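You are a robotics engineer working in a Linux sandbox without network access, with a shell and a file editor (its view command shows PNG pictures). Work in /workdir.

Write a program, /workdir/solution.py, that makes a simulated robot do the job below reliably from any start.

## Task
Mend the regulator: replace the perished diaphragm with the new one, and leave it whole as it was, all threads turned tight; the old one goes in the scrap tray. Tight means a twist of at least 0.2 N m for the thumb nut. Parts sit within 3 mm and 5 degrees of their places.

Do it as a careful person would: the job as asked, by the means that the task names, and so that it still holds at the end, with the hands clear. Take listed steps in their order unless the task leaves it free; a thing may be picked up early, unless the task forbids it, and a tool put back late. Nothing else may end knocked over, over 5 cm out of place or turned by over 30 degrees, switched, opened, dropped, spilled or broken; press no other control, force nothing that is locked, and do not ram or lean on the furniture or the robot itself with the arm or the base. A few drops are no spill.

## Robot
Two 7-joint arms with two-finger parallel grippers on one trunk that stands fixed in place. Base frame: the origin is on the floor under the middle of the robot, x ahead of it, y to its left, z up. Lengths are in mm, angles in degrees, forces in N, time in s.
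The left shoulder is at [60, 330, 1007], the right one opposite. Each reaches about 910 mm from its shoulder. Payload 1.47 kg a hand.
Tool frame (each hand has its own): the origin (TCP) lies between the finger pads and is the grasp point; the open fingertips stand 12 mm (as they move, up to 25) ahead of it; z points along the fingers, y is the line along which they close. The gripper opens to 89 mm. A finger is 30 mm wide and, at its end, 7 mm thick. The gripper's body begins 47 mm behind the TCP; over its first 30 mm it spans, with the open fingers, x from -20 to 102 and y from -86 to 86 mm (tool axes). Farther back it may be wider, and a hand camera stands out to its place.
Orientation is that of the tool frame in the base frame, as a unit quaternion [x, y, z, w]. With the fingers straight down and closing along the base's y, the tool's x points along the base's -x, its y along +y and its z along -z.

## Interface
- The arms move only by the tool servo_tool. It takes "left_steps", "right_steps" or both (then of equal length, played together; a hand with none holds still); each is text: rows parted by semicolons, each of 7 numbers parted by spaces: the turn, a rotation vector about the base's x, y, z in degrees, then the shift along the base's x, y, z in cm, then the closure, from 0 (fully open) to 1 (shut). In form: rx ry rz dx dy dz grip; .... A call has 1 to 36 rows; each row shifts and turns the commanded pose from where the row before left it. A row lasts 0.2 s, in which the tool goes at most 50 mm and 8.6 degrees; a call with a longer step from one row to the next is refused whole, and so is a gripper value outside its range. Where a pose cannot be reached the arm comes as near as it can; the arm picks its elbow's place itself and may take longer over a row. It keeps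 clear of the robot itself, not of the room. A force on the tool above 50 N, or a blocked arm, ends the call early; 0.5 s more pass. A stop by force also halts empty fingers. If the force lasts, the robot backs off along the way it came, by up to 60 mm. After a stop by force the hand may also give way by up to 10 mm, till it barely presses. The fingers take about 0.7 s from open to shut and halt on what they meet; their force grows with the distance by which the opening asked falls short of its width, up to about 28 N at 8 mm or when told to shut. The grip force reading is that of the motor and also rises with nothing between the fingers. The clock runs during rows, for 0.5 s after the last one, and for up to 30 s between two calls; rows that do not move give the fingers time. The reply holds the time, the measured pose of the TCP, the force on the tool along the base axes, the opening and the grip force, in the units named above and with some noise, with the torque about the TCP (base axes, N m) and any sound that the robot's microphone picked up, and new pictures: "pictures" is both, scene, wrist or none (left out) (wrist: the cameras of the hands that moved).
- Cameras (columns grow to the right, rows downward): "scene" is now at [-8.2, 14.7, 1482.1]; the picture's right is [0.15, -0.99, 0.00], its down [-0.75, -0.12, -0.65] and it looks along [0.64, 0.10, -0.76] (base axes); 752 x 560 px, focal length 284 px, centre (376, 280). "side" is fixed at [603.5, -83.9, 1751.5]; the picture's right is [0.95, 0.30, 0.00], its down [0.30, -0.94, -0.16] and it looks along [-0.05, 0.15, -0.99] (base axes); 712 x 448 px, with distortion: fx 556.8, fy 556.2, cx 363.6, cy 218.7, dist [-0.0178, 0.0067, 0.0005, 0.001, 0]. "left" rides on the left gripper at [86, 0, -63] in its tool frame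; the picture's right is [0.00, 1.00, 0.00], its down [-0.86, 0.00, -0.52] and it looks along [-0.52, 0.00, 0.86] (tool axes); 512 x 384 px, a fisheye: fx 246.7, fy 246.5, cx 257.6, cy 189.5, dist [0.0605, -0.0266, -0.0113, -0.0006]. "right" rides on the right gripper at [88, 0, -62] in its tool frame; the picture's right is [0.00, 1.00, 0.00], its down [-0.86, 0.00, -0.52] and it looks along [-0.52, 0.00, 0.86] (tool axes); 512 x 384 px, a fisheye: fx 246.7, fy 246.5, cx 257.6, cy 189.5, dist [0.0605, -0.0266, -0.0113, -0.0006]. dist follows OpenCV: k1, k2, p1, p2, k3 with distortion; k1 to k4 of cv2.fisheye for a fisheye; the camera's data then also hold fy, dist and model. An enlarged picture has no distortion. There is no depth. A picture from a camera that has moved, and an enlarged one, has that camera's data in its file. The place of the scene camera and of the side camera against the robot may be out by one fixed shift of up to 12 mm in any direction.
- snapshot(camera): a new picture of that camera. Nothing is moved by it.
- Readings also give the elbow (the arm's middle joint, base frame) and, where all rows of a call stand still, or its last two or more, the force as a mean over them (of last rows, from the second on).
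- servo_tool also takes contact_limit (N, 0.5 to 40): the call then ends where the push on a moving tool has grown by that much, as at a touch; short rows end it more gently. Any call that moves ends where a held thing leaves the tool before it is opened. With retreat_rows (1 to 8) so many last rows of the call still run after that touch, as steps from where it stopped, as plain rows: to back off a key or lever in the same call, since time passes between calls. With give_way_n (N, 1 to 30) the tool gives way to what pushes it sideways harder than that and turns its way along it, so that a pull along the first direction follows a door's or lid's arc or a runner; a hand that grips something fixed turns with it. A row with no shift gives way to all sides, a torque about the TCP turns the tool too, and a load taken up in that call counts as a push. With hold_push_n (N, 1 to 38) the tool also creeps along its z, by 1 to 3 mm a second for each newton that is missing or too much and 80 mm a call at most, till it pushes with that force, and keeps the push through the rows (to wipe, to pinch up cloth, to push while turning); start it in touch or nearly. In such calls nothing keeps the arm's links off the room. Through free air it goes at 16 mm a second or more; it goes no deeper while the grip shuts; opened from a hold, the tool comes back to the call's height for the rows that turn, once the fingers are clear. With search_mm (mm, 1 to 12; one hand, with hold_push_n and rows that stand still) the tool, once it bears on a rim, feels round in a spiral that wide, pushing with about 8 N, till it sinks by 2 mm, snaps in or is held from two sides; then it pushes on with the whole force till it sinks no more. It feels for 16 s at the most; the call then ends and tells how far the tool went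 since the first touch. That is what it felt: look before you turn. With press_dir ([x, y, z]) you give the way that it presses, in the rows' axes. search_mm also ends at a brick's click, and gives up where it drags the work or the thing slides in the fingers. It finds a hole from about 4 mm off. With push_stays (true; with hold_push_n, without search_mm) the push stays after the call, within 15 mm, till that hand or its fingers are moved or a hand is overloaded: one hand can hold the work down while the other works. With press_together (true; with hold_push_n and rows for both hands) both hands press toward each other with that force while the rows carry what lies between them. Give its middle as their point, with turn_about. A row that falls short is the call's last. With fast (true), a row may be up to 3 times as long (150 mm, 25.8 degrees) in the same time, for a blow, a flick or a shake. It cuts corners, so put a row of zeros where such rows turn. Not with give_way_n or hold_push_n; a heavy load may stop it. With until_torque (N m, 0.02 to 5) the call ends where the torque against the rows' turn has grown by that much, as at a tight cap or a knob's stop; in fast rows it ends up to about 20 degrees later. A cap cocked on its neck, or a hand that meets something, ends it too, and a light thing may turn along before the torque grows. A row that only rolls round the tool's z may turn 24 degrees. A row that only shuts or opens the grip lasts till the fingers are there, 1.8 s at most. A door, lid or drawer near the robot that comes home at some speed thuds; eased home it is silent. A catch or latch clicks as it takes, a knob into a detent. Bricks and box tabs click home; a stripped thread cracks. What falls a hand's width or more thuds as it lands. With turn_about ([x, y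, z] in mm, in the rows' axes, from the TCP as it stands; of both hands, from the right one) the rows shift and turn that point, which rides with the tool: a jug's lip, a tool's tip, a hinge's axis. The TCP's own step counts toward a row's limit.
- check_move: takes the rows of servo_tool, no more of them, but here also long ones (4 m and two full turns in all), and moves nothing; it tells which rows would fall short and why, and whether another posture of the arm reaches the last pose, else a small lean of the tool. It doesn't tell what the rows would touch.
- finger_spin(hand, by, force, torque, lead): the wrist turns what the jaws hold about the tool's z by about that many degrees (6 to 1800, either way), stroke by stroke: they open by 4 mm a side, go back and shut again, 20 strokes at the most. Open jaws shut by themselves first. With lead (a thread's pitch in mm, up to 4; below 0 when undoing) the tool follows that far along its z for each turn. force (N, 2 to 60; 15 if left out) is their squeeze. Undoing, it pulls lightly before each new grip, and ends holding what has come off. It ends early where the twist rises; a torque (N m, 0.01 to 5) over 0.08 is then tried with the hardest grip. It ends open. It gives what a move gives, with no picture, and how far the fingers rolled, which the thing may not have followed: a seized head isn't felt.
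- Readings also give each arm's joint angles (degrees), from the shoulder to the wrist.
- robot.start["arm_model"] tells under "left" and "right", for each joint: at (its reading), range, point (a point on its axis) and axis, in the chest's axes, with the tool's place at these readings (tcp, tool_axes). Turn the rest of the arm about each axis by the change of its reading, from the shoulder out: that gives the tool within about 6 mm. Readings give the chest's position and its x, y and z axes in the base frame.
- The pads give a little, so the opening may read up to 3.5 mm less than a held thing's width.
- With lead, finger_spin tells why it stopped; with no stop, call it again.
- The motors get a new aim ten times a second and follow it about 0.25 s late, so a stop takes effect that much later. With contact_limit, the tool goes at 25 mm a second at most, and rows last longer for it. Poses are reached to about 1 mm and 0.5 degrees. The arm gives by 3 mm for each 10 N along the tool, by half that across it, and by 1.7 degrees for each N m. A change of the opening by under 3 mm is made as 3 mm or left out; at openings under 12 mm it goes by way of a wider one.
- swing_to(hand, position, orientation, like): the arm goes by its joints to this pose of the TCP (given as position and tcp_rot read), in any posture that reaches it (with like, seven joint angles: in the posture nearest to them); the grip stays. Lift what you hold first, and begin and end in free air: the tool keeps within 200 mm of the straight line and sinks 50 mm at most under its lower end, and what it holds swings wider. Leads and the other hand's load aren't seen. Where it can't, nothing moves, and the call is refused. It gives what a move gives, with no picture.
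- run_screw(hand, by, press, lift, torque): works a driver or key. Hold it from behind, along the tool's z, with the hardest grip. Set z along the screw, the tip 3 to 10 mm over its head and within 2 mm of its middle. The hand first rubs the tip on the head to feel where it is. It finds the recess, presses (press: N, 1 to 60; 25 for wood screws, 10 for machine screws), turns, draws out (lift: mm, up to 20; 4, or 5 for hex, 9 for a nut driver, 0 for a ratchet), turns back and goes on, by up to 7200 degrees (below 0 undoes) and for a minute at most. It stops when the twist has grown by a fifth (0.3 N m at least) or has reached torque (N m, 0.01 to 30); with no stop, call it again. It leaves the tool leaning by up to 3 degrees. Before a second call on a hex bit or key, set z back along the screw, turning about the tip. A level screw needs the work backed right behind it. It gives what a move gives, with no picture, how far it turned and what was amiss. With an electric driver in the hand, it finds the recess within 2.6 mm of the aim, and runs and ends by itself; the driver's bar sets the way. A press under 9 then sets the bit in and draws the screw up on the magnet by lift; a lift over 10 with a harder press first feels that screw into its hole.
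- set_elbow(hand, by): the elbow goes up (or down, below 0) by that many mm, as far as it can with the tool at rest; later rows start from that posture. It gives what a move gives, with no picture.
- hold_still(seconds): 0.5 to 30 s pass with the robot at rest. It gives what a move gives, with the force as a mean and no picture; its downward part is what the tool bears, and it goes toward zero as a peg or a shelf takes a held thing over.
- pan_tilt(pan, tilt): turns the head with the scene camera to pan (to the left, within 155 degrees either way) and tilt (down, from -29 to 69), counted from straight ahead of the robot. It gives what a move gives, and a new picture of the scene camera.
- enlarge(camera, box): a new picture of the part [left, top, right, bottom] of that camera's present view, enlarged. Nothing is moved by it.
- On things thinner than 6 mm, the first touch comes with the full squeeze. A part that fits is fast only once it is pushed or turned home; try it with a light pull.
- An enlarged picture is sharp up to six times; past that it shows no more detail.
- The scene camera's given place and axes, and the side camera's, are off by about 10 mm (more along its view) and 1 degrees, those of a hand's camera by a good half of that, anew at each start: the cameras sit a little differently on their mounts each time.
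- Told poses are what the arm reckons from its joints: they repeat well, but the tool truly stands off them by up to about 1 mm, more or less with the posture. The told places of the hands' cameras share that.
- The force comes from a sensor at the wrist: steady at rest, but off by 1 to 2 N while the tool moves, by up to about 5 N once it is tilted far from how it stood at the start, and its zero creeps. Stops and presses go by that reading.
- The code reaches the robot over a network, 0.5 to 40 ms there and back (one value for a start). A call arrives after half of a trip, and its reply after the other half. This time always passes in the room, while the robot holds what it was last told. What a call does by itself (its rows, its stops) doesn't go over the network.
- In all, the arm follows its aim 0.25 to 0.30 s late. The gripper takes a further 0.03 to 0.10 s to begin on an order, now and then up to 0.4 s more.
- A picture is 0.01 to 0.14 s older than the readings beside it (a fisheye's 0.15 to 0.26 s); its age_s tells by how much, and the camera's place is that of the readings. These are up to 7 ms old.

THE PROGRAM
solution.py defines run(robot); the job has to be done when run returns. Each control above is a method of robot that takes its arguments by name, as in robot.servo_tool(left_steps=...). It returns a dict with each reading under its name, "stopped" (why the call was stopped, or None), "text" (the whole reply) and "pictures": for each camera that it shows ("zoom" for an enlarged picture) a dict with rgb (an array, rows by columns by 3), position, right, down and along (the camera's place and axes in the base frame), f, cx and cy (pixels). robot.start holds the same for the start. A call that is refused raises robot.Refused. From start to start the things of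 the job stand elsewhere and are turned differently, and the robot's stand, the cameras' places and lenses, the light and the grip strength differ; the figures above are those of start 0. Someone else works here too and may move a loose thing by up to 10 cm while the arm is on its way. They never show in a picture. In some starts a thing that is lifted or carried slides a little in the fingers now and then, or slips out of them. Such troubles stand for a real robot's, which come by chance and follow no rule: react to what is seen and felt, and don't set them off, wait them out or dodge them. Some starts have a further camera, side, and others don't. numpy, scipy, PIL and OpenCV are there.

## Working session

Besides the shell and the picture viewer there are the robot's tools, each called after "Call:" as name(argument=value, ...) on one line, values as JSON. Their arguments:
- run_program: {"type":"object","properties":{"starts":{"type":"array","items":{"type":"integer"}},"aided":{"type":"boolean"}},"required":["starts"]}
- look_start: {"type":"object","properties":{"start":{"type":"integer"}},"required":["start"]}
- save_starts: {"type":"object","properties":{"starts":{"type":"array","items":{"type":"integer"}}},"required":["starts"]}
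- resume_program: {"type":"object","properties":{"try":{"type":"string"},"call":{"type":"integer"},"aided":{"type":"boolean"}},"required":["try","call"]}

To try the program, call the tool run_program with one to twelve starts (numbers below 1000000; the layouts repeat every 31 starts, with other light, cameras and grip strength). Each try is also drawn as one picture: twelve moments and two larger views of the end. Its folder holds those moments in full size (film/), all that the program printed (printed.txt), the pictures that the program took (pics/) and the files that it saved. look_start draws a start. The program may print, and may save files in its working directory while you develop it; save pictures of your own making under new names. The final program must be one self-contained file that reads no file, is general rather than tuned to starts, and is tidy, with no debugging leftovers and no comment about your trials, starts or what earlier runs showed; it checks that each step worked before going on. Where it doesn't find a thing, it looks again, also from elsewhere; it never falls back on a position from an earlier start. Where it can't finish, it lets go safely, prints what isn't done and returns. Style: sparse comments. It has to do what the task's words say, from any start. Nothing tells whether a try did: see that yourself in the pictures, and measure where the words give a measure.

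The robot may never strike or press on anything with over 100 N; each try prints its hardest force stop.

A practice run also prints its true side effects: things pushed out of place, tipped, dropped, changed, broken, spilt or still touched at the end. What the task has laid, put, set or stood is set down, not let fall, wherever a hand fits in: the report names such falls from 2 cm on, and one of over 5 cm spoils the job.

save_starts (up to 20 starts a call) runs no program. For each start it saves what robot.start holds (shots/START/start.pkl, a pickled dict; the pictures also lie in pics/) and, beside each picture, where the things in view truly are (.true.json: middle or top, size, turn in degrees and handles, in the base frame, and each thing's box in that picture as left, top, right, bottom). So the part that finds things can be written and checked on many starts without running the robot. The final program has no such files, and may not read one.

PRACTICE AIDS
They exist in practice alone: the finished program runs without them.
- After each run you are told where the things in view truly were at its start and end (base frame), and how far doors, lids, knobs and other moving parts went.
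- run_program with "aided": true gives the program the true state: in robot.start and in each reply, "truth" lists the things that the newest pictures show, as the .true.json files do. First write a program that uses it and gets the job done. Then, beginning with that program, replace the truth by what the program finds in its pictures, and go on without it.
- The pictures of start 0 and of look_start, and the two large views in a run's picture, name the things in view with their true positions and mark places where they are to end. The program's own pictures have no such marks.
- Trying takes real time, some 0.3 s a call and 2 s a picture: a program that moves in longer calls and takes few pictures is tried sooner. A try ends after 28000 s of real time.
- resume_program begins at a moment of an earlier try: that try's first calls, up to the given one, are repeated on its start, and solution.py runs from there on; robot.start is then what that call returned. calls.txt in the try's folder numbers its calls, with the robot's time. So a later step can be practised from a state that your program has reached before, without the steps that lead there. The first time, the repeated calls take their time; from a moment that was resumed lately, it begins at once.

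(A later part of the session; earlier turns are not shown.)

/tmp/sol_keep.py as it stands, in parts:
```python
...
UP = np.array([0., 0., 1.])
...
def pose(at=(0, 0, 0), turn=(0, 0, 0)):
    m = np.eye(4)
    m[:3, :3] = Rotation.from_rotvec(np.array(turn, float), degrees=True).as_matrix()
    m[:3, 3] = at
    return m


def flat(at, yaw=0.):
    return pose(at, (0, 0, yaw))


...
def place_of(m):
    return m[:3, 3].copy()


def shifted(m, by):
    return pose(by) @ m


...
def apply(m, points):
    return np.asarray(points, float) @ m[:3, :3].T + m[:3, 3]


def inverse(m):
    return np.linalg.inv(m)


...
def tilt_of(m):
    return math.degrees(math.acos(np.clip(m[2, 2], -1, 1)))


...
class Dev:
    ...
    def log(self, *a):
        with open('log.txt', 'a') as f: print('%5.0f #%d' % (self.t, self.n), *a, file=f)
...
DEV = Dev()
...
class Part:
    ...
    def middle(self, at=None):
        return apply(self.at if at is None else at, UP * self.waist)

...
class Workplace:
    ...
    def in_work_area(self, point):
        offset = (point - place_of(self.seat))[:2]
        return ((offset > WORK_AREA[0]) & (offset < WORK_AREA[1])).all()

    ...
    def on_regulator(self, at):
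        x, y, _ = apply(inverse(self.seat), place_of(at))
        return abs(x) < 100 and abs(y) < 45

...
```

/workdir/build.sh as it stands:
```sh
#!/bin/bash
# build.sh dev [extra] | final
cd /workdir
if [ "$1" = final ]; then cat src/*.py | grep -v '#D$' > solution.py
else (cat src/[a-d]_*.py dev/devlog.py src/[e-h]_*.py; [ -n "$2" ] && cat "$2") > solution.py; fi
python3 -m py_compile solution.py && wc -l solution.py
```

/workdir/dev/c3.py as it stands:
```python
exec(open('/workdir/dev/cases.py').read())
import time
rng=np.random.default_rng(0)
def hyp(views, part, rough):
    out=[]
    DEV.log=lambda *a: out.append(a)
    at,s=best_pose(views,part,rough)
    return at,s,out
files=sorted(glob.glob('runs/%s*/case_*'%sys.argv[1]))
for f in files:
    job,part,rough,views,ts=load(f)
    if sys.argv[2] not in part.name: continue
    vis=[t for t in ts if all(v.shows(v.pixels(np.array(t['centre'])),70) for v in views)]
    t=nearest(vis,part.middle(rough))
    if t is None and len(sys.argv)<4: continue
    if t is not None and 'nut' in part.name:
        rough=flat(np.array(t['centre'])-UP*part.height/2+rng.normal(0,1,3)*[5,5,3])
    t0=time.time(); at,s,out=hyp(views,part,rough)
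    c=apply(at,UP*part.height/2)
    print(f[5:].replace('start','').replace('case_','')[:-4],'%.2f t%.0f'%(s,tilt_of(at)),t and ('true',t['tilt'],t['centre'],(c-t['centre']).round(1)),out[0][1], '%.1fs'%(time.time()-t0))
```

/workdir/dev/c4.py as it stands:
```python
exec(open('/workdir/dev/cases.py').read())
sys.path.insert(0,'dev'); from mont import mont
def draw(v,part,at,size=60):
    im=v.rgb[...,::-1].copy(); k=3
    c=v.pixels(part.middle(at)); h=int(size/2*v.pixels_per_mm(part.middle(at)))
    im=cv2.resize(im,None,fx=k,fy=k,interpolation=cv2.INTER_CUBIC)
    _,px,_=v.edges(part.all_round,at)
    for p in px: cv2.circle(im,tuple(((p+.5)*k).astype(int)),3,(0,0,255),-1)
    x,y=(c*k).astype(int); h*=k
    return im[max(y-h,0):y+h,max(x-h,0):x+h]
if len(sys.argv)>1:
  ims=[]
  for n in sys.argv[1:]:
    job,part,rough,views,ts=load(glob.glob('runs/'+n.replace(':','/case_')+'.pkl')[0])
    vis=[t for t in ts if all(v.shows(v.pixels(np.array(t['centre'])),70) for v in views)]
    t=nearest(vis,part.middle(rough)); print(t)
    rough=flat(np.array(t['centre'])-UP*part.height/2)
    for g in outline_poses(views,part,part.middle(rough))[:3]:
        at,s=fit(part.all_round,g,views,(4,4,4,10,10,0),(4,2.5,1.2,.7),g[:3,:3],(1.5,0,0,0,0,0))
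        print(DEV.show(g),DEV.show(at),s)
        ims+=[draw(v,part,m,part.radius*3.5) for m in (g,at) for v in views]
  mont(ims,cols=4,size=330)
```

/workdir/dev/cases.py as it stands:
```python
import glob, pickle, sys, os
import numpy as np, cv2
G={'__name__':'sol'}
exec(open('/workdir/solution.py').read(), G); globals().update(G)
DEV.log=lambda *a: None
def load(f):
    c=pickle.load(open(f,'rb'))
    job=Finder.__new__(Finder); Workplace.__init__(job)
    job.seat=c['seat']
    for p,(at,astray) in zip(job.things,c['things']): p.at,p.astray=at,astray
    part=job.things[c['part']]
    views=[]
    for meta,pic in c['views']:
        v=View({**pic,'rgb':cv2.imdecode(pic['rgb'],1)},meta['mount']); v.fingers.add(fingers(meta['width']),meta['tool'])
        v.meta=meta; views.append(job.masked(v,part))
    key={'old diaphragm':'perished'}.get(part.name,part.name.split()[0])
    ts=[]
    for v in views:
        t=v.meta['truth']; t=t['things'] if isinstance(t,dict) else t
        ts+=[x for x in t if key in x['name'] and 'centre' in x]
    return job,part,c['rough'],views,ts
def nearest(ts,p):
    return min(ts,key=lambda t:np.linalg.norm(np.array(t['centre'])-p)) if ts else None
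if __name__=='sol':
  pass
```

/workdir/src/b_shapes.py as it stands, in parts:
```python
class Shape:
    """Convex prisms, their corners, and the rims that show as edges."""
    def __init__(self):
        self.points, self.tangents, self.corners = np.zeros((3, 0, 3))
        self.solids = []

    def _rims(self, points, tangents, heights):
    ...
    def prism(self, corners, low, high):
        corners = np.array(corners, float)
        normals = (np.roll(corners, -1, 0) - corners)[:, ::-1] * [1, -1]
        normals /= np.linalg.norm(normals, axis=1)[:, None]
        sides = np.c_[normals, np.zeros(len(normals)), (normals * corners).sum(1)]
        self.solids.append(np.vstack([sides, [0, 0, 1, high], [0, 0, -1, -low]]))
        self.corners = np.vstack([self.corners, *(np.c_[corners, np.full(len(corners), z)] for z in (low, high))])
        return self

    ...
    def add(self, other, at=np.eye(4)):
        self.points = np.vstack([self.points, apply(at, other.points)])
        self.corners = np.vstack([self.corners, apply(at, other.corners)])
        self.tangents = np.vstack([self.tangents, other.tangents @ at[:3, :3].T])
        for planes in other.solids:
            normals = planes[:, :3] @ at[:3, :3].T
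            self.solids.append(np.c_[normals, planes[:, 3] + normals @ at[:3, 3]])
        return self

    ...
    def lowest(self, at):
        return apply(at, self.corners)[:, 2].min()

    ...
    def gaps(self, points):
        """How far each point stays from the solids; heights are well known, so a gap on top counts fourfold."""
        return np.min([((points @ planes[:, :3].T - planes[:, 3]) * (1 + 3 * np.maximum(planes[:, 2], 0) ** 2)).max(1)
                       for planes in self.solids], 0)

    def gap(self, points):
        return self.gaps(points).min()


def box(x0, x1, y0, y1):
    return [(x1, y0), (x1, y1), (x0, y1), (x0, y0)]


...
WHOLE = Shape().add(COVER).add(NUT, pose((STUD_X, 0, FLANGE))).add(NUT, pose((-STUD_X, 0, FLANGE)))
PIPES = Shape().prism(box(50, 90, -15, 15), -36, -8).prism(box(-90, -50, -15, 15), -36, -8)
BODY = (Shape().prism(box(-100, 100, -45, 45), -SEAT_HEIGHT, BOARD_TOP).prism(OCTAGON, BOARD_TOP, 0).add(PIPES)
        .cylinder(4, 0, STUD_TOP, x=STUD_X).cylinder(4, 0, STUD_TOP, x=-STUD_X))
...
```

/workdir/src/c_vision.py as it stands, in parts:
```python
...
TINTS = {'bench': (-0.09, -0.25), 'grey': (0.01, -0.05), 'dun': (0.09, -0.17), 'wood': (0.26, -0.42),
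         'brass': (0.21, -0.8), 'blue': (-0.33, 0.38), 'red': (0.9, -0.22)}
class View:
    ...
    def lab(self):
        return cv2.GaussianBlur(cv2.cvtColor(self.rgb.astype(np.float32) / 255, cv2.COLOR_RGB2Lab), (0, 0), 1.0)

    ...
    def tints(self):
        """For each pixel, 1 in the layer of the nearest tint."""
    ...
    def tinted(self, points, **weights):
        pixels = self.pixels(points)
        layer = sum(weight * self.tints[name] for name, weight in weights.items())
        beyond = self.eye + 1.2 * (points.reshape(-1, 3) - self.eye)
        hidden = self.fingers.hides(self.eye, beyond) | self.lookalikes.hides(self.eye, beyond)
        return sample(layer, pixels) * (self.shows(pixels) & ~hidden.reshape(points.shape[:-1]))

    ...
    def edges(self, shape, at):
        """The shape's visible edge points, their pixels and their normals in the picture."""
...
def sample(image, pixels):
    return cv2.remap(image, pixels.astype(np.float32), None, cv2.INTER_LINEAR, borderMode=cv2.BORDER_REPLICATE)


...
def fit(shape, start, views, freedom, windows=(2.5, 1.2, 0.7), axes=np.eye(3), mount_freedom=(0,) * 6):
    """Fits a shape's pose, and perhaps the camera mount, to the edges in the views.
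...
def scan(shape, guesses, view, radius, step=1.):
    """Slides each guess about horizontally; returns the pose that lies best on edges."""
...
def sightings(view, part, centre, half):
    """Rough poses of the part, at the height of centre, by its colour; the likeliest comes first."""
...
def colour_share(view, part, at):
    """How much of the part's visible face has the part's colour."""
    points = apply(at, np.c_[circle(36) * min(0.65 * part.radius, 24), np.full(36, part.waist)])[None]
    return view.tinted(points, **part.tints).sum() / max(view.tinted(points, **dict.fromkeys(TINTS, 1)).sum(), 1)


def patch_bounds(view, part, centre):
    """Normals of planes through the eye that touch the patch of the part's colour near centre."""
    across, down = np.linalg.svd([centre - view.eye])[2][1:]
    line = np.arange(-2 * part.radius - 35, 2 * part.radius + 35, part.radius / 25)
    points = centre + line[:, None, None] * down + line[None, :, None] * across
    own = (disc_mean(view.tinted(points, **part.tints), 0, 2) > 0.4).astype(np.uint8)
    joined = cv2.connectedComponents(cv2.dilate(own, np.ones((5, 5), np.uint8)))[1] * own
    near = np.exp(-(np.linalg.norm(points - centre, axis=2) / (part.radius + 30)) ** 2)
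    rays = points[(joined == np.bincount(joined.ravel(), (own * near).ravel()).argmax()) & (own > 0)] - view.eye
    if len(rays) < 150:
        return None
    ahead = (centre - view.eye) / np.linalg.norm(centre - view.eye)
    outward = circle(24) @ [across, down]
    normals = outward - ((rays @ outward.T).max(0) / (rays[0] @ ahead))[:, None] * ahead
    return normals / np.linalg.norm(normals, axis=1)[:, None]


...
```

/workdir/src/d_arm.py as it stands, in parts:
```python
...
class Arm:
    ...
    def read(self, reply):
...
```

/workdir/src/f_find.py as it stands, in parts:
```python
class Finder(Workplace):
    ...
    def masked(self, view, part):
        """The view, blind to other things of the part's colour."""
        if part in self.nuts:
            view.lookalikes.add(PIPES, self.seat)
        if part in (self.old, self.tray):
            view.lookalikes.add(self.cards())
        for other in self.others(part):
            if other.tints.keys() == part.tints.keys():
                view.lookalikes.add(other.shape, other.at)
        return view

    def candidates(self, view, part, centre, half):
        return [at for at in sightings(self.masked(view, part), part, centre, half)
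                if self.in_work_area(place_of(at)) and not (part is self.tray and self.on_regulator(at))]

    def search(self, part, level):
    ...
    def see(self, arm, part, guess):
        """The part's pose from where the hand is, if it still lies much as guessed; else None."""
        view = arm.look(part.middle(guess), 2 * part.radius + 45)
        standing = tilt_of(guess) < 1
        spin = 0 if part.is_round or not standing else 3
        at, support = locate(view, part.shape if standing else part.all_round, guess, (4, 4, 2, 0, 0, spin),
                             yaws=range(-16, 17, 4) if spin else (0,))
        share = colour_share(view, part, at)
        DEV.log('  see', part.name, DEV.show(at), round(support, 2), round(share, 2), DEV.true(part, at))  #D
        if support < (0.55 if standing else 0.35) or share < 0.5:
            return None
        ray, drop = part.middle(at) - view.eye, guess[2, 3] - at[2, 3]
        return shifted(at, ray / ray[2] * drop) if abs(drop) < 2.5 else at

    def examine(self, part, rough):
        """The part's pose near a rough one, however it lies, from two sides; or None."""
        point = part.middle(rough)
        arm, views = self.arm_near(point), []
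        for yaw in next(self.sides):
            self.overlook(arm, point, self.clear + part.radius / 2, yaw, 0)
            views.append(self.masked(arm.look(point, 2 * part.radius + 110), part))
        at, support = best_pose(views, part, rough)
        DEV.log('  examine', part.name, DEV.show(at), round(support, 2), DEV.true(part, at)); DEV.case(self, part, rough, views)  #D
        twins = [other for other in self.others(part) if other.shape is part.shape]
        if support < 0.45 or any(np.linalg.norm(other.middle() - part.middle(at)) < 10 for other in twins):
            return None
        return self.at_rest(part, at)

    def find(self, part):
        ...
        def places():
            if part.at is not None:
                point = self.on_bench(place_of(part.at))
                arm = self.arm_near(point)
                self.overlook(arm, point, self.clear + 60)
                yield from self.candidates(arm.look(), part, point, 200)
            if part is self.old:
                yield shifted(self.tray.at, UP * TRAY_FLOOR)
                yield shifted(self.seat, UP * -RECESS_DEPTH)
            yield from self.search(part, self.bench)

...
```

View /workdir/v.png

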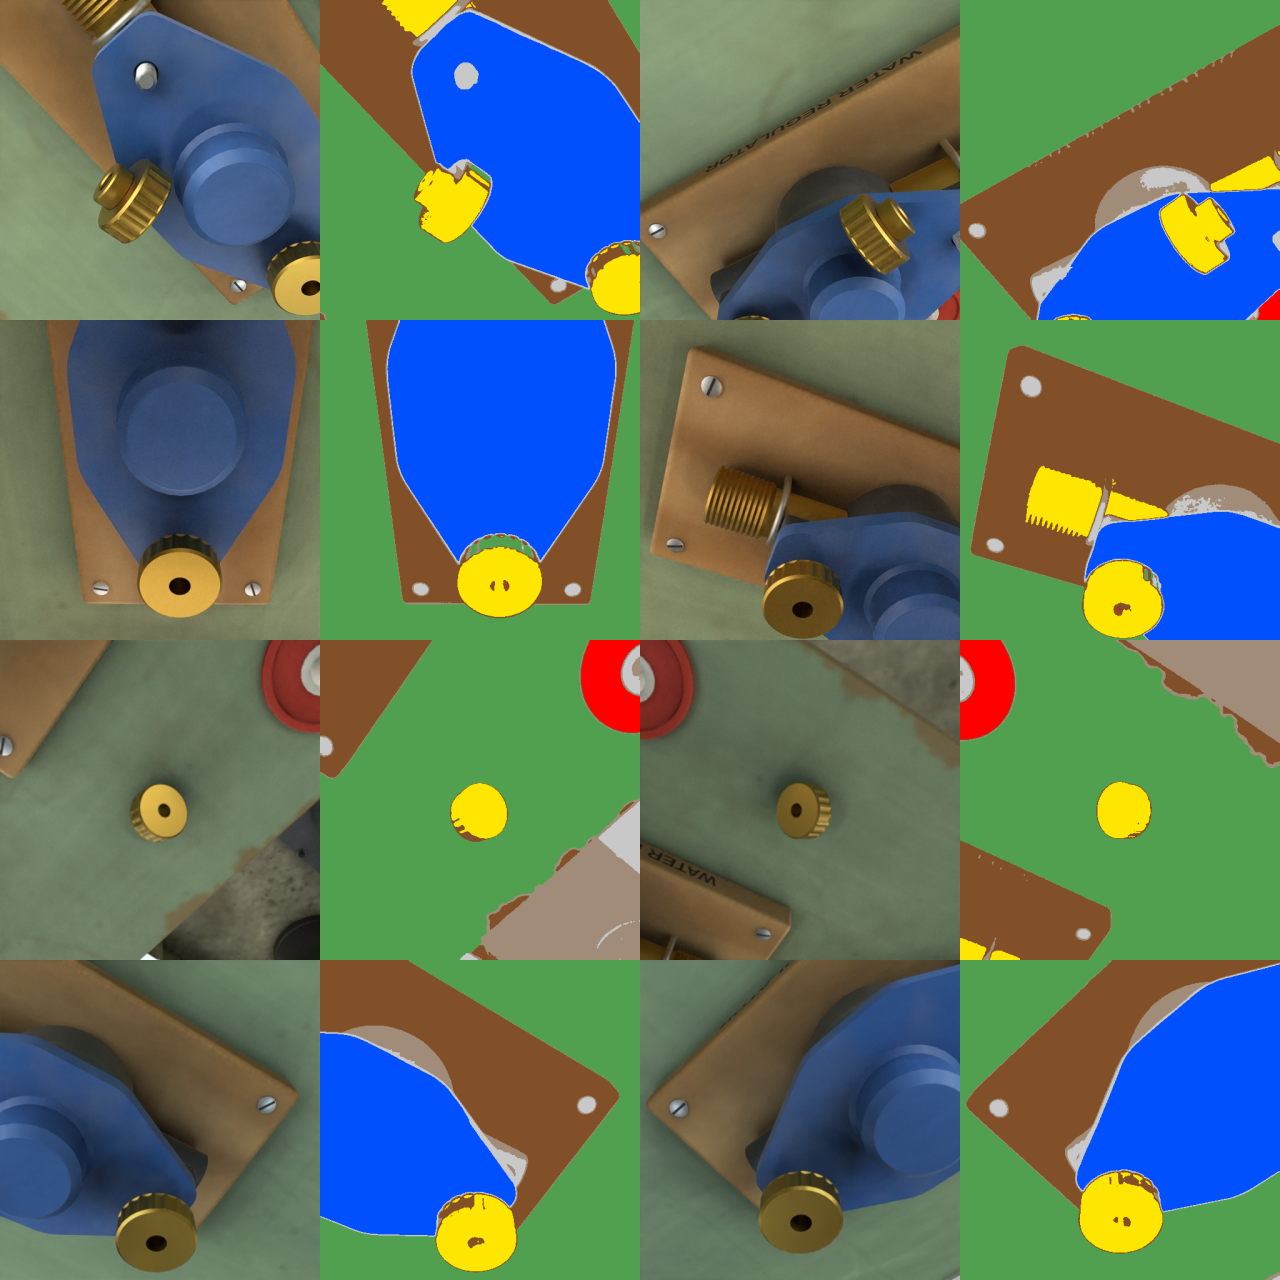

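```bash
cd /workdir; python3 - <<'EOF'
def sub(p, old, new):
    s=open(p).read(); assert s.count(old)==1, (p, old, s.count(old)); open(p,'w').write(s.replace(old,new))
p='src/c_vision.py'; s=open(p).read()
s=s[:s.index('def patch_bounds')]+'''def silhouette_scores(view, part, poses, centre, middles):
    """How well the part's colour fills its silhouette, for each turn in poses and each of the middles."""
    distance = np.linalg.norm(centre - view.eye)
    ahead = (centre - view.eye) / distance
    axes = np.linalg.svd([ahead])[2][1:]
    cell = part.radius / 14

    def cells(points):
        return (points - view.eye) @ axes.T * (distance / cell / ((points - view.eye) @ ahead))[:, None]

    spots = cells(middles)
    half = int(np.abs(spots).max()) + 2
    line = cell * np.arange(-half - 20, half + 21)
    points = centre + line[None, :, None] * axes[0] + line[:, None, None] * axes[1]
    signed = view.tinted(points, **{name: 2 * part.tints.get(name, 0) - 1 for name in TINTS}).astype(np.float32)
    scores = []
    for m in poses:
        mask = np.zeros((41, 41), np.uint8)
        for corners in part.coloured:
            outline = 16 * (cells(centre + (corners - UP * part.waist) @ m[:3, :3].T) + 20)
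            cv2.fillConvexPoly(mask, cv2.convexHull(outline.astype(np.int32)), 255, cv2.LINE_AA, 4)
        filled = cv2.matchTemplate(signed, (mask / np.float32(255)) ** 4, cv2.TM_CCORR)
        scores.append(sample(filled, spots.reshape(-1, round(len(spots) ** (1 / 3)), 2) + half).ravel())
    return np.array(scores) / (np.pi * 14 ** 2)


def silhouette_poses(views, part, centre):
    """The poses, however the part may lie, that best fill its patches of colour in the views."""
    spins = (0,) if part.is_round else range(0, 180, 12)
    poses = np.array([flat((0, 0, 0), azimuth) @ pose(turn=(0, tilt, 0)) @ flat((0, 0, 0), spin)
                      for tilt in range(0, 181, 15) for spin in spins
                      for azimuth in np.linspace(0, 360, 1 + int(24 * math.sin(math.radians(tilt))), endpoint=False)])
    for tried, reach, count in ((poses[::len(poses) // 60], 36, 25), (poses, 3 + part.radius / 4, 11)):
        offsets = np.stack(np.meshgrid(*[np.linspace(-reach, reach, count)] * 3), -1).reshape(-1, 3)
        scores = sum(silhouette_scores(view, part, tried, centre, centre + offsets) for view in views)
        scores -= (offsets ** 2).sum(1) / 70 ** 2
        middles = centre + offsets[scores.argmax(1)]
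        centre = middles[scores.max(1).argmax()]
    best = []
    for index in np.argsort(-scores.max(1)):
        m = poses[index]
        if len(best) < 6 and scores[index].max() > 0.3 and all(m[:3, 2] @ other[:3, 2] < 0.9 for other in best):
            best.append(shifted(m, middles[index] - part.middle(m)))
    return best


def best_pose(views, part, rough):
    """The part's pose near a rough one, standing or not, from two views; also how well it fits."""
    yaws = (0,) if part.is_round else range(0, 180, 5)
    guesses = [scan(part.shape, [flat(place_of(rough), yaw) for yaw in yaws], views[0], 36, 1 + part.radius / 60)]
    if part.grips:
        guesses += silhouette_poses(views, part, part.middle(rough))
    tilt = 10 if part.grips else 0
    mount, found = views[0].mount, []
    for guess in guesses:
        for view in views:
            view.mount = mount
        at, support = fit(part.all_round, guess, views, (4, 4, 4, tilt, tilt, 0 if part.is_round else 6),
                          (4, 2.5, 1.2, 0.7), guess[:3, :3], (1.5, 0, 0, 0, 0, 0))
        support *= min(1., max(colour_share(view, part, at) for view in views) / 0.6)
        # A pose that explains more edges counts for more.
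        found.append(((support - 0.4) * sum(len(view.edges(part.all_round, at)[0]) for view in views), at, support))
    DEV.log('   hypotheses', [(round(tilt_of(at)), round(float(s), 2), round(k)) for k, at, s in found])  #D
    return max(found, key=lambda entry: entry[0])[1:]
'''
open(p,'w').write(s)
sub('src/b_shapes.py', '''        self.points, self.tangents, self.corners = np.zeros((3, 0, 3))
        self.solids = []
''', '''        self.points, self.tangents = np.zeros((2, 0, 3))
        self.solids, self.corners = [], []
''')
sub('src/b_shapes.py', '''        self.corners = np.vstack([self.corners, *(np.c_[corners, np.full(len(corners), z)] for z in (low, high))])
''', '''        self.corners.append(np.vstack([np.c_[corners, np.full(len(corners), z)] for z in (low, high)]))
''')
sub('src/b_shapes.py', '''        self.corners = np.vstack([self.corners, apply(at, other.corners)])
''', '''        self.corners += [apply(at, corners) for corners in other.corners]
''')
sub('src/b_shapes.py', "apply(at, self.corners)[:, 2].min()", "apply(at, np.vstack(self.corners))[:, 2].min()")
sub('src/b_shapes.py', "PIPES = Shape().prism(box(50, 90, -15, 15), -36, -8).prism(box(-90, -50, -15, 15), -36, -8)", "PIPES = Shape().prism(box(-90, 90, -14, 14), -36, -8)")
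sub('src/f_find.py', '''        if part in self.nuts:
            view.lookalikes.add(PIPES, self.seat)
        if part in (self.old''', '''        if part in (self.old''')
sub('src/f_find.py', '''        return [at for at in sightings(self.masked(view, part), part, centre, half)
                if self.in_work_area(place_of(at)) and not (part is self.tray and self.on_regulator(at))]
''', '''        """Rough poses of the part; what shows in front of the regulator is taken to lie on it."""
        if part in self.nuts:
            view.lookalikes.add(PIPES, self.seat)
        body = Shape().add(BODY, self.seat)
        for at in sightings(self.masked(view, part), part, centre, half):
            if centre[2] < self.bench + 1:
                ray = (view.eye - part.middle(at)) / (view.eye - part.middle(at))[2] * np.arange(0, 80, 2)[:, None]
                at = shifted(at, ray[np.flatnonzero(body.gaps(place_of(at) + ray) < 6).max(initial=0)])
            if self.in_work_area(place_of(at)) and not (part is self.tray and self.on_regulator(at)):
                yield at
''')
sub('src/f_find.py', '''        if support < 0.45 or any(np.linalg.norm(other.middle() - part.middle(at)) < 10 for other in twins):
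            return None
''', '''        if support < 0.5 or any(np.linalg.norm(other.middle() - part.middle(at)) < 10 for other in twins):
            return None
        if PIPES.gap(apply(inverse(self.seat), [part.middle(at)])) < 0:
            return None
''')
sub('src/f_find.py', '''            if part.at is not None:
                point''', '''            if part.at is not None:
                if self.on_regulator(part.at):
                    yield part.at
                point''')
sub('src/f_find.py', "(0.55 if standing else 0.35)", "(0.55 if standing else 0.42)")
EOF
./build.sh dev; python3 dev/c3.py 018 nut 2>&1 | sed 's/np.float32//g; s/np.float64//g; s/array//' | cut -c1-250;  python3 dev/c3.py 018 dia 2>&1 | sed 's/np.float32//g; s/np.float64//g; s/array//' | cut -c1-250
```

```text
1513 solution.py
018_10/116 0.90 t1 ('true', 0, [655.0, 24.0, 822.0], ([0.3, 1.1, 0.3])) [(1, 0.9, 78), (134, 0.35, -11), (30, 0.29, -20), (81, 0.27, -24), (133, 0.3, -19), (99, 0.47, 15), (83, 0.33, -13)] 1.3s
018_10/150 0.95 t0 ('true', 0, [655.0, 24.0, 822.0], ([0.3, 1.1, 0.8])) [(0, 0.95, 84), (61, 0.4, 0), (131, 0.36, -7), (37, 0.32, -13), (101, 0.4, 0), (35, 0.27, -22), (67, 0.45, 10)] 1.0s
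018_10/199 0.94 t0 ('true', 0, [655.0, 23.0, 822.0], ([0.4, 1.3, 0.7])) [(0, 0.94, 85), (134, 0.36, -8), (29, 0.29, -21), (98, 0.39, -1), (133, 0.37, -7), (105, 0.36, -7), (62, 0.46, 11)] 1.1s
018_10/229 0.93 t0 ('true', 0, [655.0, 23.0, 822.0], ([0.4, 1.2, 0.7])) [(0, 0.93, 83), (129, 0.41, 2), (97, 0.42, 3), (66, 0.44, 8), (42, 0.28, -20), (106, 0.4, -1), (131, 0.44, 8)] 1.1s
018_10/269 0.56 t5 ('true', 0, [655.0, 23.0, 822.0], ([-3.7,  3. , -4. ])) [(5, 0.56, 26), (132, 0.32, -16), (29, 0.32, -15), (134, 0.29, -21), (99, 0.47, 14), (81, 0.29, -20), (65, 0.4, 0)] 1.1s
018_10/295 0.88 t0 ('true', 0, [655.0, 23.0, 822.0], ([0.5, 1.2, 0.6])) [(0, 0.88, 76), (127, 0.29, -24), (37, 0.26, -25), (132, 0.41, 2), (98, 0.42, 5), (62, 0.43, 6), (83, 0.27, -23)] 1.2s
018_10/317 0.93 t0 ('true', 0, [655.0, 23.0, 822.0], ([0.3, 1.3, 0.9])) [(0, 0.93, 83), (129, 0.45, 9), (98, 0.43, 6), (33, 0.27, -23), (83, 0.33, -12), (58, 0.38, -4), (63, 0.47, 14)] 1.1s
018_10/347 0.94 t0 ('true', 0, [655.0, 23.0, 822.0], ([0. , 1.1, 0.6])) [(0, 0.94, 84), (131, 0.41, 1), (43, 0.3, -17), (98, 0.42, 4), (66, 0.32, -15), (130, 0.46, 12), (65, 0.46, 12)] 1.0s
018_10/388 0.92 t2 ('true', 0, [551.0, 5.0, 748.0], ([0.7, 1. , 1.2])) [(1, 0.91, 80), (62, 0.34, -10), (2, 0.92, 81), (1, 0.92, 81), (2, 0.9, 79), (120, 0.22, -33), (144, 0.23, -31)] 1.0s
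018_10/437 0.92 t1 ('true', 0, [711.0, -160.0, 748.0], ([0.8, 0.3, 0.3])) [(1, 0.9, 79), (2, 0.87, 73), (67, 0.35, -8), (1, 0.92, 82), (4, 0.81, 64), (124, 0.21, -34), (137, 0.18, -40)] 1.1s
018_15/112 0.90 t0 ('true', 0, [655.0, -27.0, 822.0], ([-1.5,  0.9, -0.1])) [(0, 0.9, 79), (85, 0.39, -1), (84, 0.45, 9), (64, 0.39, -1), (70, 0.36, -8), (54, 0.4, -1), (1, 0.9, 79)] 1.0s
018_15/207 0.00 t1 ('true', 0, [545.0, -25.0, 748.0], ([-1.1,  0.5, -0.2])) [(1, 0.0, -62)] 0.6s
018_15/238 0.00 t2 ('true', 0, [545.0, -25.0, 748.0], ([-1.7,  0.9, -0.7])) [(2, 0.0, -62)] 0.6s
018_15/244 0.47 t0 ('true', 0, [655.0, -114.0, 822.0], ([4.5, 2.3, 5.7])) [(0, 0.47, 12), (130, 0.27, -26), (23, 0.3, -17), (84, 0.3, -19), (72, 0.27, -24), (135, 0.41, 2), (76, 0.29, -20)] 1.0s
018_15/277 0.88 t0 ('true', 0, [561.0, 124.0, 748.0], ([ 0.5, -0. , -0.2])) [(0, 0.87, 73), (65, 0.38, -3), (1, 0.86, 72), (62, 0.38, -4), (0, 0.88, 75), (1, 0.87, 73), (84, 0.41, 2)] 0.9s
018_2/101 0.60 t75 ('true', 90, [629.0, -98.0, 820.0], ([-3.6, -1. ,  4.4])) [(0, 0.0, -31), (75, 0.6, 42), (106, 0.6, 41), (78, 0.56, 34), (104, 0.57, 36), (73, 0.48, 17), (94, 0.37, -5)] 0.9s
018_2/121 0.91 t2 ('true', 0, [550.0, -88.0, 748.0], ([-0.6,  1.1, -0.6])) [(2, 0.9, 79), (62, 0.36, -7), (3, 0.88, 75), (2, 0.91, 80), (1, 0.91, 80), (59, 0.28, -21), (145, 0.22, -33)] 1.0s
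018_2/195 0.00 t2 ('true', 0, [550.0, -88.0, 748.0], ([ 0.2,  1. , -0.3])) [(2, 0.0, -62)] 0.6s
018_2/232 0.84 t1 ('true', 0, [655.0, -164.0, 822.0], ([-0.4,  0.5, -0.5])) [(1, 0.78, 59), (133, 0.3, -19), (67, 0.37, -5), (1, 0.84, 69), (137, 0.33, -14), (99, 0.34, -12), (6, 0.67, 43)] 1.2s
018_2/245 0.86 t1 ('true', 0, [655.0, -164.0, 822.0], ([-0.4,  0.5, -0.7])) [(1, 0.86, 72), (146, 0.25, -27), (97, 0.42, 4), (20, 0.36, -8), (134, 0.32, -16), (63, 0.34, -11), (67, 0.37, -7)] 1.1s
018_2/249 0.51 t4 ('true', 0, [655.0, -164.0, 822.0], ([4.1, 4.5, 6.6])) [(4, 0.51, 17), (138, 0.24, -30), (39, 0.26, -25), (100, 0.39, -3), (145, 0.26, -26), (65, 0.36, -7), (67, 0.41, 1)] 1.3s
018_2/263 0.00 t2 ('true', 0, [550.0, -88.0, 748.0], ([-0.5,  0.9, -0.5])) [(2, 0.0, -62)] 0.6s
018_2/298 0.00 t2 ('true', 0, [550.0, -88.0, 748.0], ([ 0.2,  0.8, -1.1])) [(2, 0.0, -62)] 0.7s
018_2/323 0.83 t0 ('true', 0, [655.0, -164.0, 822.0], ([-0.2,  0.3, -0.6])) [(0, 0.83, 67), (131, 0.26, -28), (84, 0.32, -15), (132, 0.39, -2), (43, 0.24, -30), (99, 0.42, 4), (65, 0.41, 2)] 1.2s
018_2/341 0.00 t2 ('true', 0, [550.0, -88.0, 748.0], ([-0.4,  1.1, -0.6])) [(2, 0.0, -62)] 0.6s
018_2/380 0.00 t2 ('true', 0, [550.0, -88.0, 748.0], ([ 0.3,  1. , -0.6])) [(2, 0.0, -62)] 1.1s
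018_2/418 0.00 t2 ('true', 0, [550.0, -88.0, 748.0], ([ 0.1,  1. , -1. ])) [(2, 0.0, -62)] 1.1s
018_6/112 0.78 t1 ('true', 0, [655.0, 74.0, 822.0], ([ 0.8, -0.4, -0.1])) [(1, 0.78, 60), (130, 0.38, -5), (31, 0.23, -31), (100, 0.44, 8), (137, 0.33, -14), (82, 0.31, -16), (78, 0.37, -6)] 2.4s
018_6/179 0.49 t135 ('true', 48, [545.0, 114.0, 750.0], ([ 1.8, -1.3,  5.7])) [(5, 0.43, 5), (47, 0.4, 1), (76, 0.26, -26), (43, 0.36, -7), (135, 0.49, 16), (106, 0.23, -30), (69, 0.25, -28)] 1.3s
018_6/196 0.94 t2 ('true', 0, [540.0, 111.0, 748.0], ([ 0.1, -0.4, -0.1])) [(1, 0.94, 84), (59, 0.32, -13), (146, 0.21, -35), (65, 0.36, -7), (2, 0.94, 85), (1, 0.94, 84), (2, 0.92, 82)] 1.0s
018_6/249 0.90 t0 ('true', 0, [754.0, -89.0, 748.0], ([ 0.4,  0.1, -0.5])) [(4, 0.85, 71), (6, 0.84, 69), (0, 0.9, 78), (50, 0.32, -13), (63, 0.39, -2), (120, 0.24, -29), (45, 0.28, -21)] 1.0s
018_10/052 0.92 t0 ('true', 0, [748.0, -90.0, 751.0], ([0.7, 1. , 1.7])) [(0, 0.92, 265), (0, 0.91, 264), (179, 0.95, 118), (17, 0.56, 80), (180, 0.97, 121), (8, 0.64, 122), (14, 0.52, 60)] 1.0s
018_10/489 0.90 t0 ('true', 0, [748.0, -90.0, 751.0], ([0.3, 1. , 1.3])) [(0, 0.9, 258), (0, 0.89, 254), (0, 0.89, 252), (180, 0.94, 114), (180, 0.94, 115), (23, 0.41, 5), (18, 0.56, 79)] 0.9s
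018_10/502 0.86 t1 ('true', 0, [748.0, -90.0, 751.0], ([0.6, 0.8, 0.5])) [(1, 0.85, 233), (1, 0.86, 235), (179, 0.97, 123), (6, 0.67, 142), (179, 0.97, 124), (18, 0.44, 19), (10, 0.61, 109)] 0.9s
018_10/515 0.91 t0 ('true', 0, [748.0, -90.0, 751.0], ([0.5, 1. , 1.3])) [(0, 0.91, 261), (0, 0.91, 261), (179, 0.96, 119), (180, 0.96, 120), (8, 0.69, 148), (180, 0.96, 118), (15, 0.55, 76)] 1.2s
018_10/528 0.88 t0 ('true', 0, [748.0, -90.0, 751.0], ([0.6, 0.8, 0.7])) [(0, 0.87, 238), (0, 0.88, 244), (180, 0.93, 116), (0, 0.88, 240), (31, 0.34, -28), (180, 0.94, 118), (146, 0.62, 49)] 1.1s
018_10/541 0.90 t0 ('true', 0, [748.0, -90.0, 751.0], ([0.5, 0.9, 1.1])) [(0, 0.9, 255), (0, 0.9, 257), (0, 0.9, 257), (180, 0.92, 111), (179, 0.93, 112), (21, 0.36, -20), (18, 0.57, 85)] 0.9s
018_10/554 0.88 t0 ('true', 0, [748.0, -90.0, 751.0], ([0.5, 0.9, 1.1])) [(0, 0.88, 247), (0, 0.88, 245), (0, 0.88, 244), (180, 0.97, 124), (7, 0.66, 131), (180, 0.97, 124), (155, 0.63, 50)] 0.9s
018_15/052 0.83 t0 ('true', 0, [601.0, -419.0, 751.0], ([-0.8,  0. , -0.4])) [(0, 0.83, 216), (0, 0.83, 216), (180, 0.83, 94), (4, 0.76, 181), (179, 0.84, 97), (26, 0.35, -24), (178, 0.82, 92)] 0.9s
018_15/333 0.85 t3 ('true', 0, [601.0, -419.0, 751.0], ([-0.4,  0.5, -0.7])) [(0, 0.81, 207), (0, 0.82, 208), (180, 0.84, 97), (3, 0.85, 225), (180, 0.84, 96), (24, 0.4, -2), (179, 0.86, 100)] 1.0s
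018_15/358 0.82 t1 ('true', 0, [623.0, -287.0, 751.0], ([-0.7,  1. , -1.1])) [(1, 0.82, 210), (1, 0.82, 209), (180, 0.82, 92), (7, 0.61, 107), (179, 0.84, 95), (24, 0.37, -17), (25, 0.39, -4)] 0.9s
018_15/383 0.94 t139 ('true', 138, [574.0, -234.0, 752.0], ([-1.1,  1.1, -0.1])) [(8, 0.11, -147), (41, 0.45, 22), (143, 0.86, 101), (139, 0.94, 126), (28, 0.29, -58), (31, 0.28, -59), (143, 0.86, 100)] 1.0s
018_2/052 0.85 t2 ('true', 0, [744.0, -109.0, 751.0], ([-1.2,  0.8, -2.2])) [(2, 0.85, 230), (2, 0.85, 231), (179, 0.96, 121), (9, 0.69, 151), (179, 0.97, 123), (21, 0.55, 75), (25, 0.41, 4)] 0.9s
018_2/541 0.88 t0 ('true', 0, [744.0, -116.0, 751.0], ([-0.9,  0.3, -1.4])) [(1, 0.87, 240), (0, 0.88, 247), (1, 0.86, 240), (180, 0.97, 123), (179, 0.97, 121), (26, 0.35, -23), (175, 0.71, 67)] 1.0s
018_2/561 0.83 t1 ('true', 0, [647.0, -237.0, 751.0], ([-0.7,  0.5, -0.7])) [(1, 0.83, 216), (1, 0.83, 215), (180, 0.86, 101), (0, 0.83, 215), (180, 0.85, 99), (30, 0.35, -24), (30, 0.34, -32)] 0.9s
018_2/581 0.85 t179 ('true', 180, [558.0, -338.0, 751.0], ([-0.1,  1.4, -0.5])) [(11, 0.17, -119), (0, 0.38, -11), (180, 0.83, 93), (0, 0.37, -13), (179, 0.84, 97), (179, 0.85, 98), (2, 0.39, -5)] 1.0s
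018_2/601 0.78 t138 ('true', 138, [556.0, -491.0, 752.0], ([-0.8,  0.5, -0.4])) [(4, 0.12, -142), (42, 0.4, -1), (138, 0.78, 103), (68, 0.16, -112), (111, 0.23, -45), (40, 0.15, -119), (140, 0.46, 16)] 0.9s
018_2/621 0.82 t0 ('true', 0, [555.0, -481.0, 751.0], ([-0.6,  0.8, -0.9])) [(0, 0.81, 208), (0, 0.82, 210), (1, 0.8, 203), (180, 0.83, 94), (26, 0.37, -18), (180, 0.83, 95), (179, 0.83, 94)] 0.8s
018_2/637 0.85 t3 ('true', 0, [555.0, -481.0, 751.0], ([-1.1,  1.6, -1. ])) [(0, 0.82, 212), (0, 0.81, 209), (180, 0.84, 97), (3, 0.85, 225), (179, 0.86, 101), (2, 0.83, 217), (21, 0.42, 12)] 0.9s
018_2/654 0.84 t3 ('true', 0, [523.0, -452.0, 751.0], ([ 0.1,  1.2, -0.7])) [(0, 0.82, 210), (0, 0.82, 211), (180, 0.83, 95), (3, 0.84, 223), (180, 0.84, 96), (25, 0.39, -6), (25, 0.34, -29)] 0.9s
018_2/667 0.85 t0 ('true', 0, [523.0, -452.0, 751.0], ([-0.2,  0.7, -0.5])) [(0, 0.85, 227), (0, 0.85, 227), (180, 0.84, 96), (4, 0.76, 185), (179, 0.87, 104), (25, 0.38, -8), (25, 0.37, -14)] 0.9s
018_2/687 0.85 t138 ('true', 138, [558.0, -323.0, 752.0], ([-1. ,  0.2, -0.7])) [(21, 0.2, -99), (40, 0.3, -48), (138, 0.85, 100), (34, 0.26, -72), (2, 0.15, -128), (138, 0.81, 90), (39, 0.35, -26)] 0.9s
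018_2/707 0.83 t0 ('true', 0, [561.0, -428.0, 751.0], ([-1.2,  0.9, -0.5])) [(0, 0.83, 215), (0, 0.83, 215), (180, 0.84, 97), (3, 0.82, 214), (25, 0.35, -26), (179, 0.88, 105), (23, 0.42, 9)] 0.9s
018_2/727 0.84 t180 ('true', 180, [537.0, -317.0, 751.0], ([-0. ,  0.6, -0.5])) [(11, 0.15, -130), (180, 0.82, 92), (0, 0.37, -15), (0, 0.37, -14), (180, 0.84, 96), (0, 0.37, -14), (180, 0.83, 94)] 1.0s
018_2/747 0.73 t139 ('true', 138, [546.0, -465.0, 752.0], ([-1.2,  0.9, -0.5])) [(1, 0.07, -166), (40, 0.34, -30), (139, 0.73, 86), (35, 0.26, -69), (139, 0.6, 50), (143, 0.27, -27), (31, 0.22, -86)] 0.9s
018_2/769 0.82 t2 ('true', 0, [566.0, -403.0, 751.0], ([-1. ,  0.9, -1.5])) [(1, 0.79, 197), (1, 0.79, 197), (179, 0.81, 90), (2, 0.82, 211), (179, 0.83, 95), (179, 0.83, 94), (25, 0.35, -26)] 0.8s
018_2/789 0.88 t138 ('true', 138, [614.0, -437.0, 752.0], ([-0.8,  0.8,  0.2])) [(15, 0.18, -114), (138, 0.88, 119), (38, 0.39, -4), (37, 0.32, -42), (142, 0.84, 101), (35, 0.26, -71), (142, 0.84, 102)] 0.9s
018_2/809 0.84 t3 ('true', 0, [560.0, -358.0, 751.0], ([-0.1,  1.3, -1.1])) [(1, 0.81, 208), (1, 0.81, 206), (180, 0.84, 97), (3, 0.84, 223), (179, 0.84, 97), (25, 0.37, -15), (22, 0.38, -11)] 0.9s
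018_2/822 0.84 t3 ('true', 0, [560.0, -358.0, 751.0], ([-0.3,  1.6, -0.9])) [(0, 0.82, 210), (0, 0.82, 210), (3, 0.84, 225), (180, 0.83, 94), (179, 0.85, 98), (25, 0.37, -17), (25, 0.38, -12)] 0.8s
018_2/842 0.85 t138 ('true', 138, [559.0, -419.0, 752.0], ([-1. ,  1.3, -0.3])) [(17, 0.21, -98), (138, 0.84, 97), (42, 0.4, 2), (25, 0.23, -88), (162, 0.47, 16), (38, 0.37, -13), (138, 0.85, 99)] 0.9s
018_2/862 0.83 t0 ('true', 0, [536.0, -324.0, 751.0], ([-0.8,  1.3, -0.8])) [(0, 0.83, 217), (0, 0.83, 218), (180, 0.84, 98), (3, 0.82, 211), (179, 0.85, 99), (179, 0.88, 104), (24, 0.38, -12)] 0.9s
018_6/052 0.84 t0 ('true', 0, [532.0, 21.0, 751.0], ([ 1. , -0.4, -0.2])) [(0, 0.84, 223), (0, 0.84, 222), (180, 0.88, 105), (7, 0.65, 127), (179, 0.92, 113), (26, 0.35, -26), (179, 0.89, 108)] 0.9s
018_6/299 0.83 t0 ('true', 0, [532.0, 21.0, 751.0], ([ 0.9, -0.2, -0.1])) [(0, 0.83, 217), (0, 0.83, 215), (180, 0.89, 106), (0, 0.83, 217), (179, 0.9, 110), (34, 0.18, -110), (23, 0.36, -22)] 1.2s
018_6/317 0.91 t138 ('true', 138, [750.0, 177.0, 752.0], ([ 1. , -0.3, -0.1])) [(22, 0.2, -103), (138, 0.91, 107), (42, 0.41, 4), (142, 0.88, 99), (36, 0.36, -23), (42, 0.4, -1), (142, 0.88, 102)] 1.1s
018_6/337 0.83 t138 ('true', 138, [554.0, 226.0, 752.0], ([ 0.5, -0.5,  0.2])) [(6, 0.13, -137), (40, 0.28, -55), (138, 0.83, 116), (73, 0.15, -120), (109, 0.16, -68), (38, 0.19, -98), (74, 0.15, -117)] 0.9s
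018_6/357 0.84 t0 ('true', 0, [571.0, 189.0, 751.0], ([ 1.3, -0.8, -0.3])) [(0, 0.84, 219), (0, 0.84, 221), (179, 0.89, 106), (0, 0.84, 223), (179, 0.93, 115), (29, 0.31, -46), (35, 0.24, -80)] 0.9s
018_6/370 0.81 t0 ('true', 0, [648.0, 206.0, 751.0], ([ 0.4, -0.8, -0.6])) [(0, 0.81, 204), (0, 0.8, 202), (179, 0.91, 112), (1, 0.78, 191), (179, 0.88, 105), (23, 0.39, -7), (33, 0.22, -90)] 0.8s
018_6/386 0.80 t0 ('true', 0, [648.0, 206.0, 751.0], ([ 0.9, -0.8, -0.6])) [(0, 0.8, 199), (0, 0.8, 202), (179, 0.91, 110), (11, 0.54, 69), (179, 0.91, 111), (25, 0.35, -27), (178, 0.89, 108)] 1.0s
018_6/399 0.80 t0 ('true', 0, [648.0, 206.0, 751.0], ([ 0.9, -1.1, -0.3])) [(0, 0.8, 200), (0, 0.8, 201), (179, 0.88, 105), (9, 0.51, 58), (179, 0.89, 107), (25, 0.34, -34), (25, 0.36, -19)] 0.9s
018_6/415 0.81 t0 ('true', 0, [649.0, 206.0, 751.0], ([ 0.3, -0.7, -0.2])) [(0, 0.81, 204), (0, 0.81, 205), (179, 0.9, 108), (5, 0.7, 153), (179, 0.88, 104), (179, 0.88, 106), (17, 0.46, 29)] 1.1s
```

```bash
cd /workdir; sed -i 's/outline_poses(views,part,part.middle(rough))\[:3\]/silhouette_poses(views,part,part.middle(rough))[:2]/' dev/c4.py; python3 dev/c4.py 018_start2:101 018_start6:179
```

```text
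{'name': 'thumb nut', 'centre': [629.0, -98.0, 820.0], 'size': [26.0, 25.0, 16.0], 'yaw': -169.0, 'tilt': 90, 'foot_top_z': [804.0, 837.0]}
[624.8 -91.6 820.4] y-75.0 t75.0 [625.7 -91.6 820.7] y-74.9 t75.6 0.6105769230769231
[629.5 -91.6 817.9] y-105.0 t75.0 [626.9 -91.4 819.4] y-107.3 t78.9 0.5707317073170731
{'name': 'thumb nut', 'centre': [545.0, 114.0, 750.0], 'size': [26.0, 25.0, 16.0], 'yaw': -154.0, 'tilt': 48, 'foot_top_z': [732.0, 769.0]}
[545.5 103.8 744.3] y84.7 t45.0 [546.5 103.6 743.5] y84.7 t45.9 0.3945945945945946
[543.2 119.7 748.4] y-75.0 t75.0 [545.8 120.9 747.4] y-74.6 t77.3 0.30434782608695654
```

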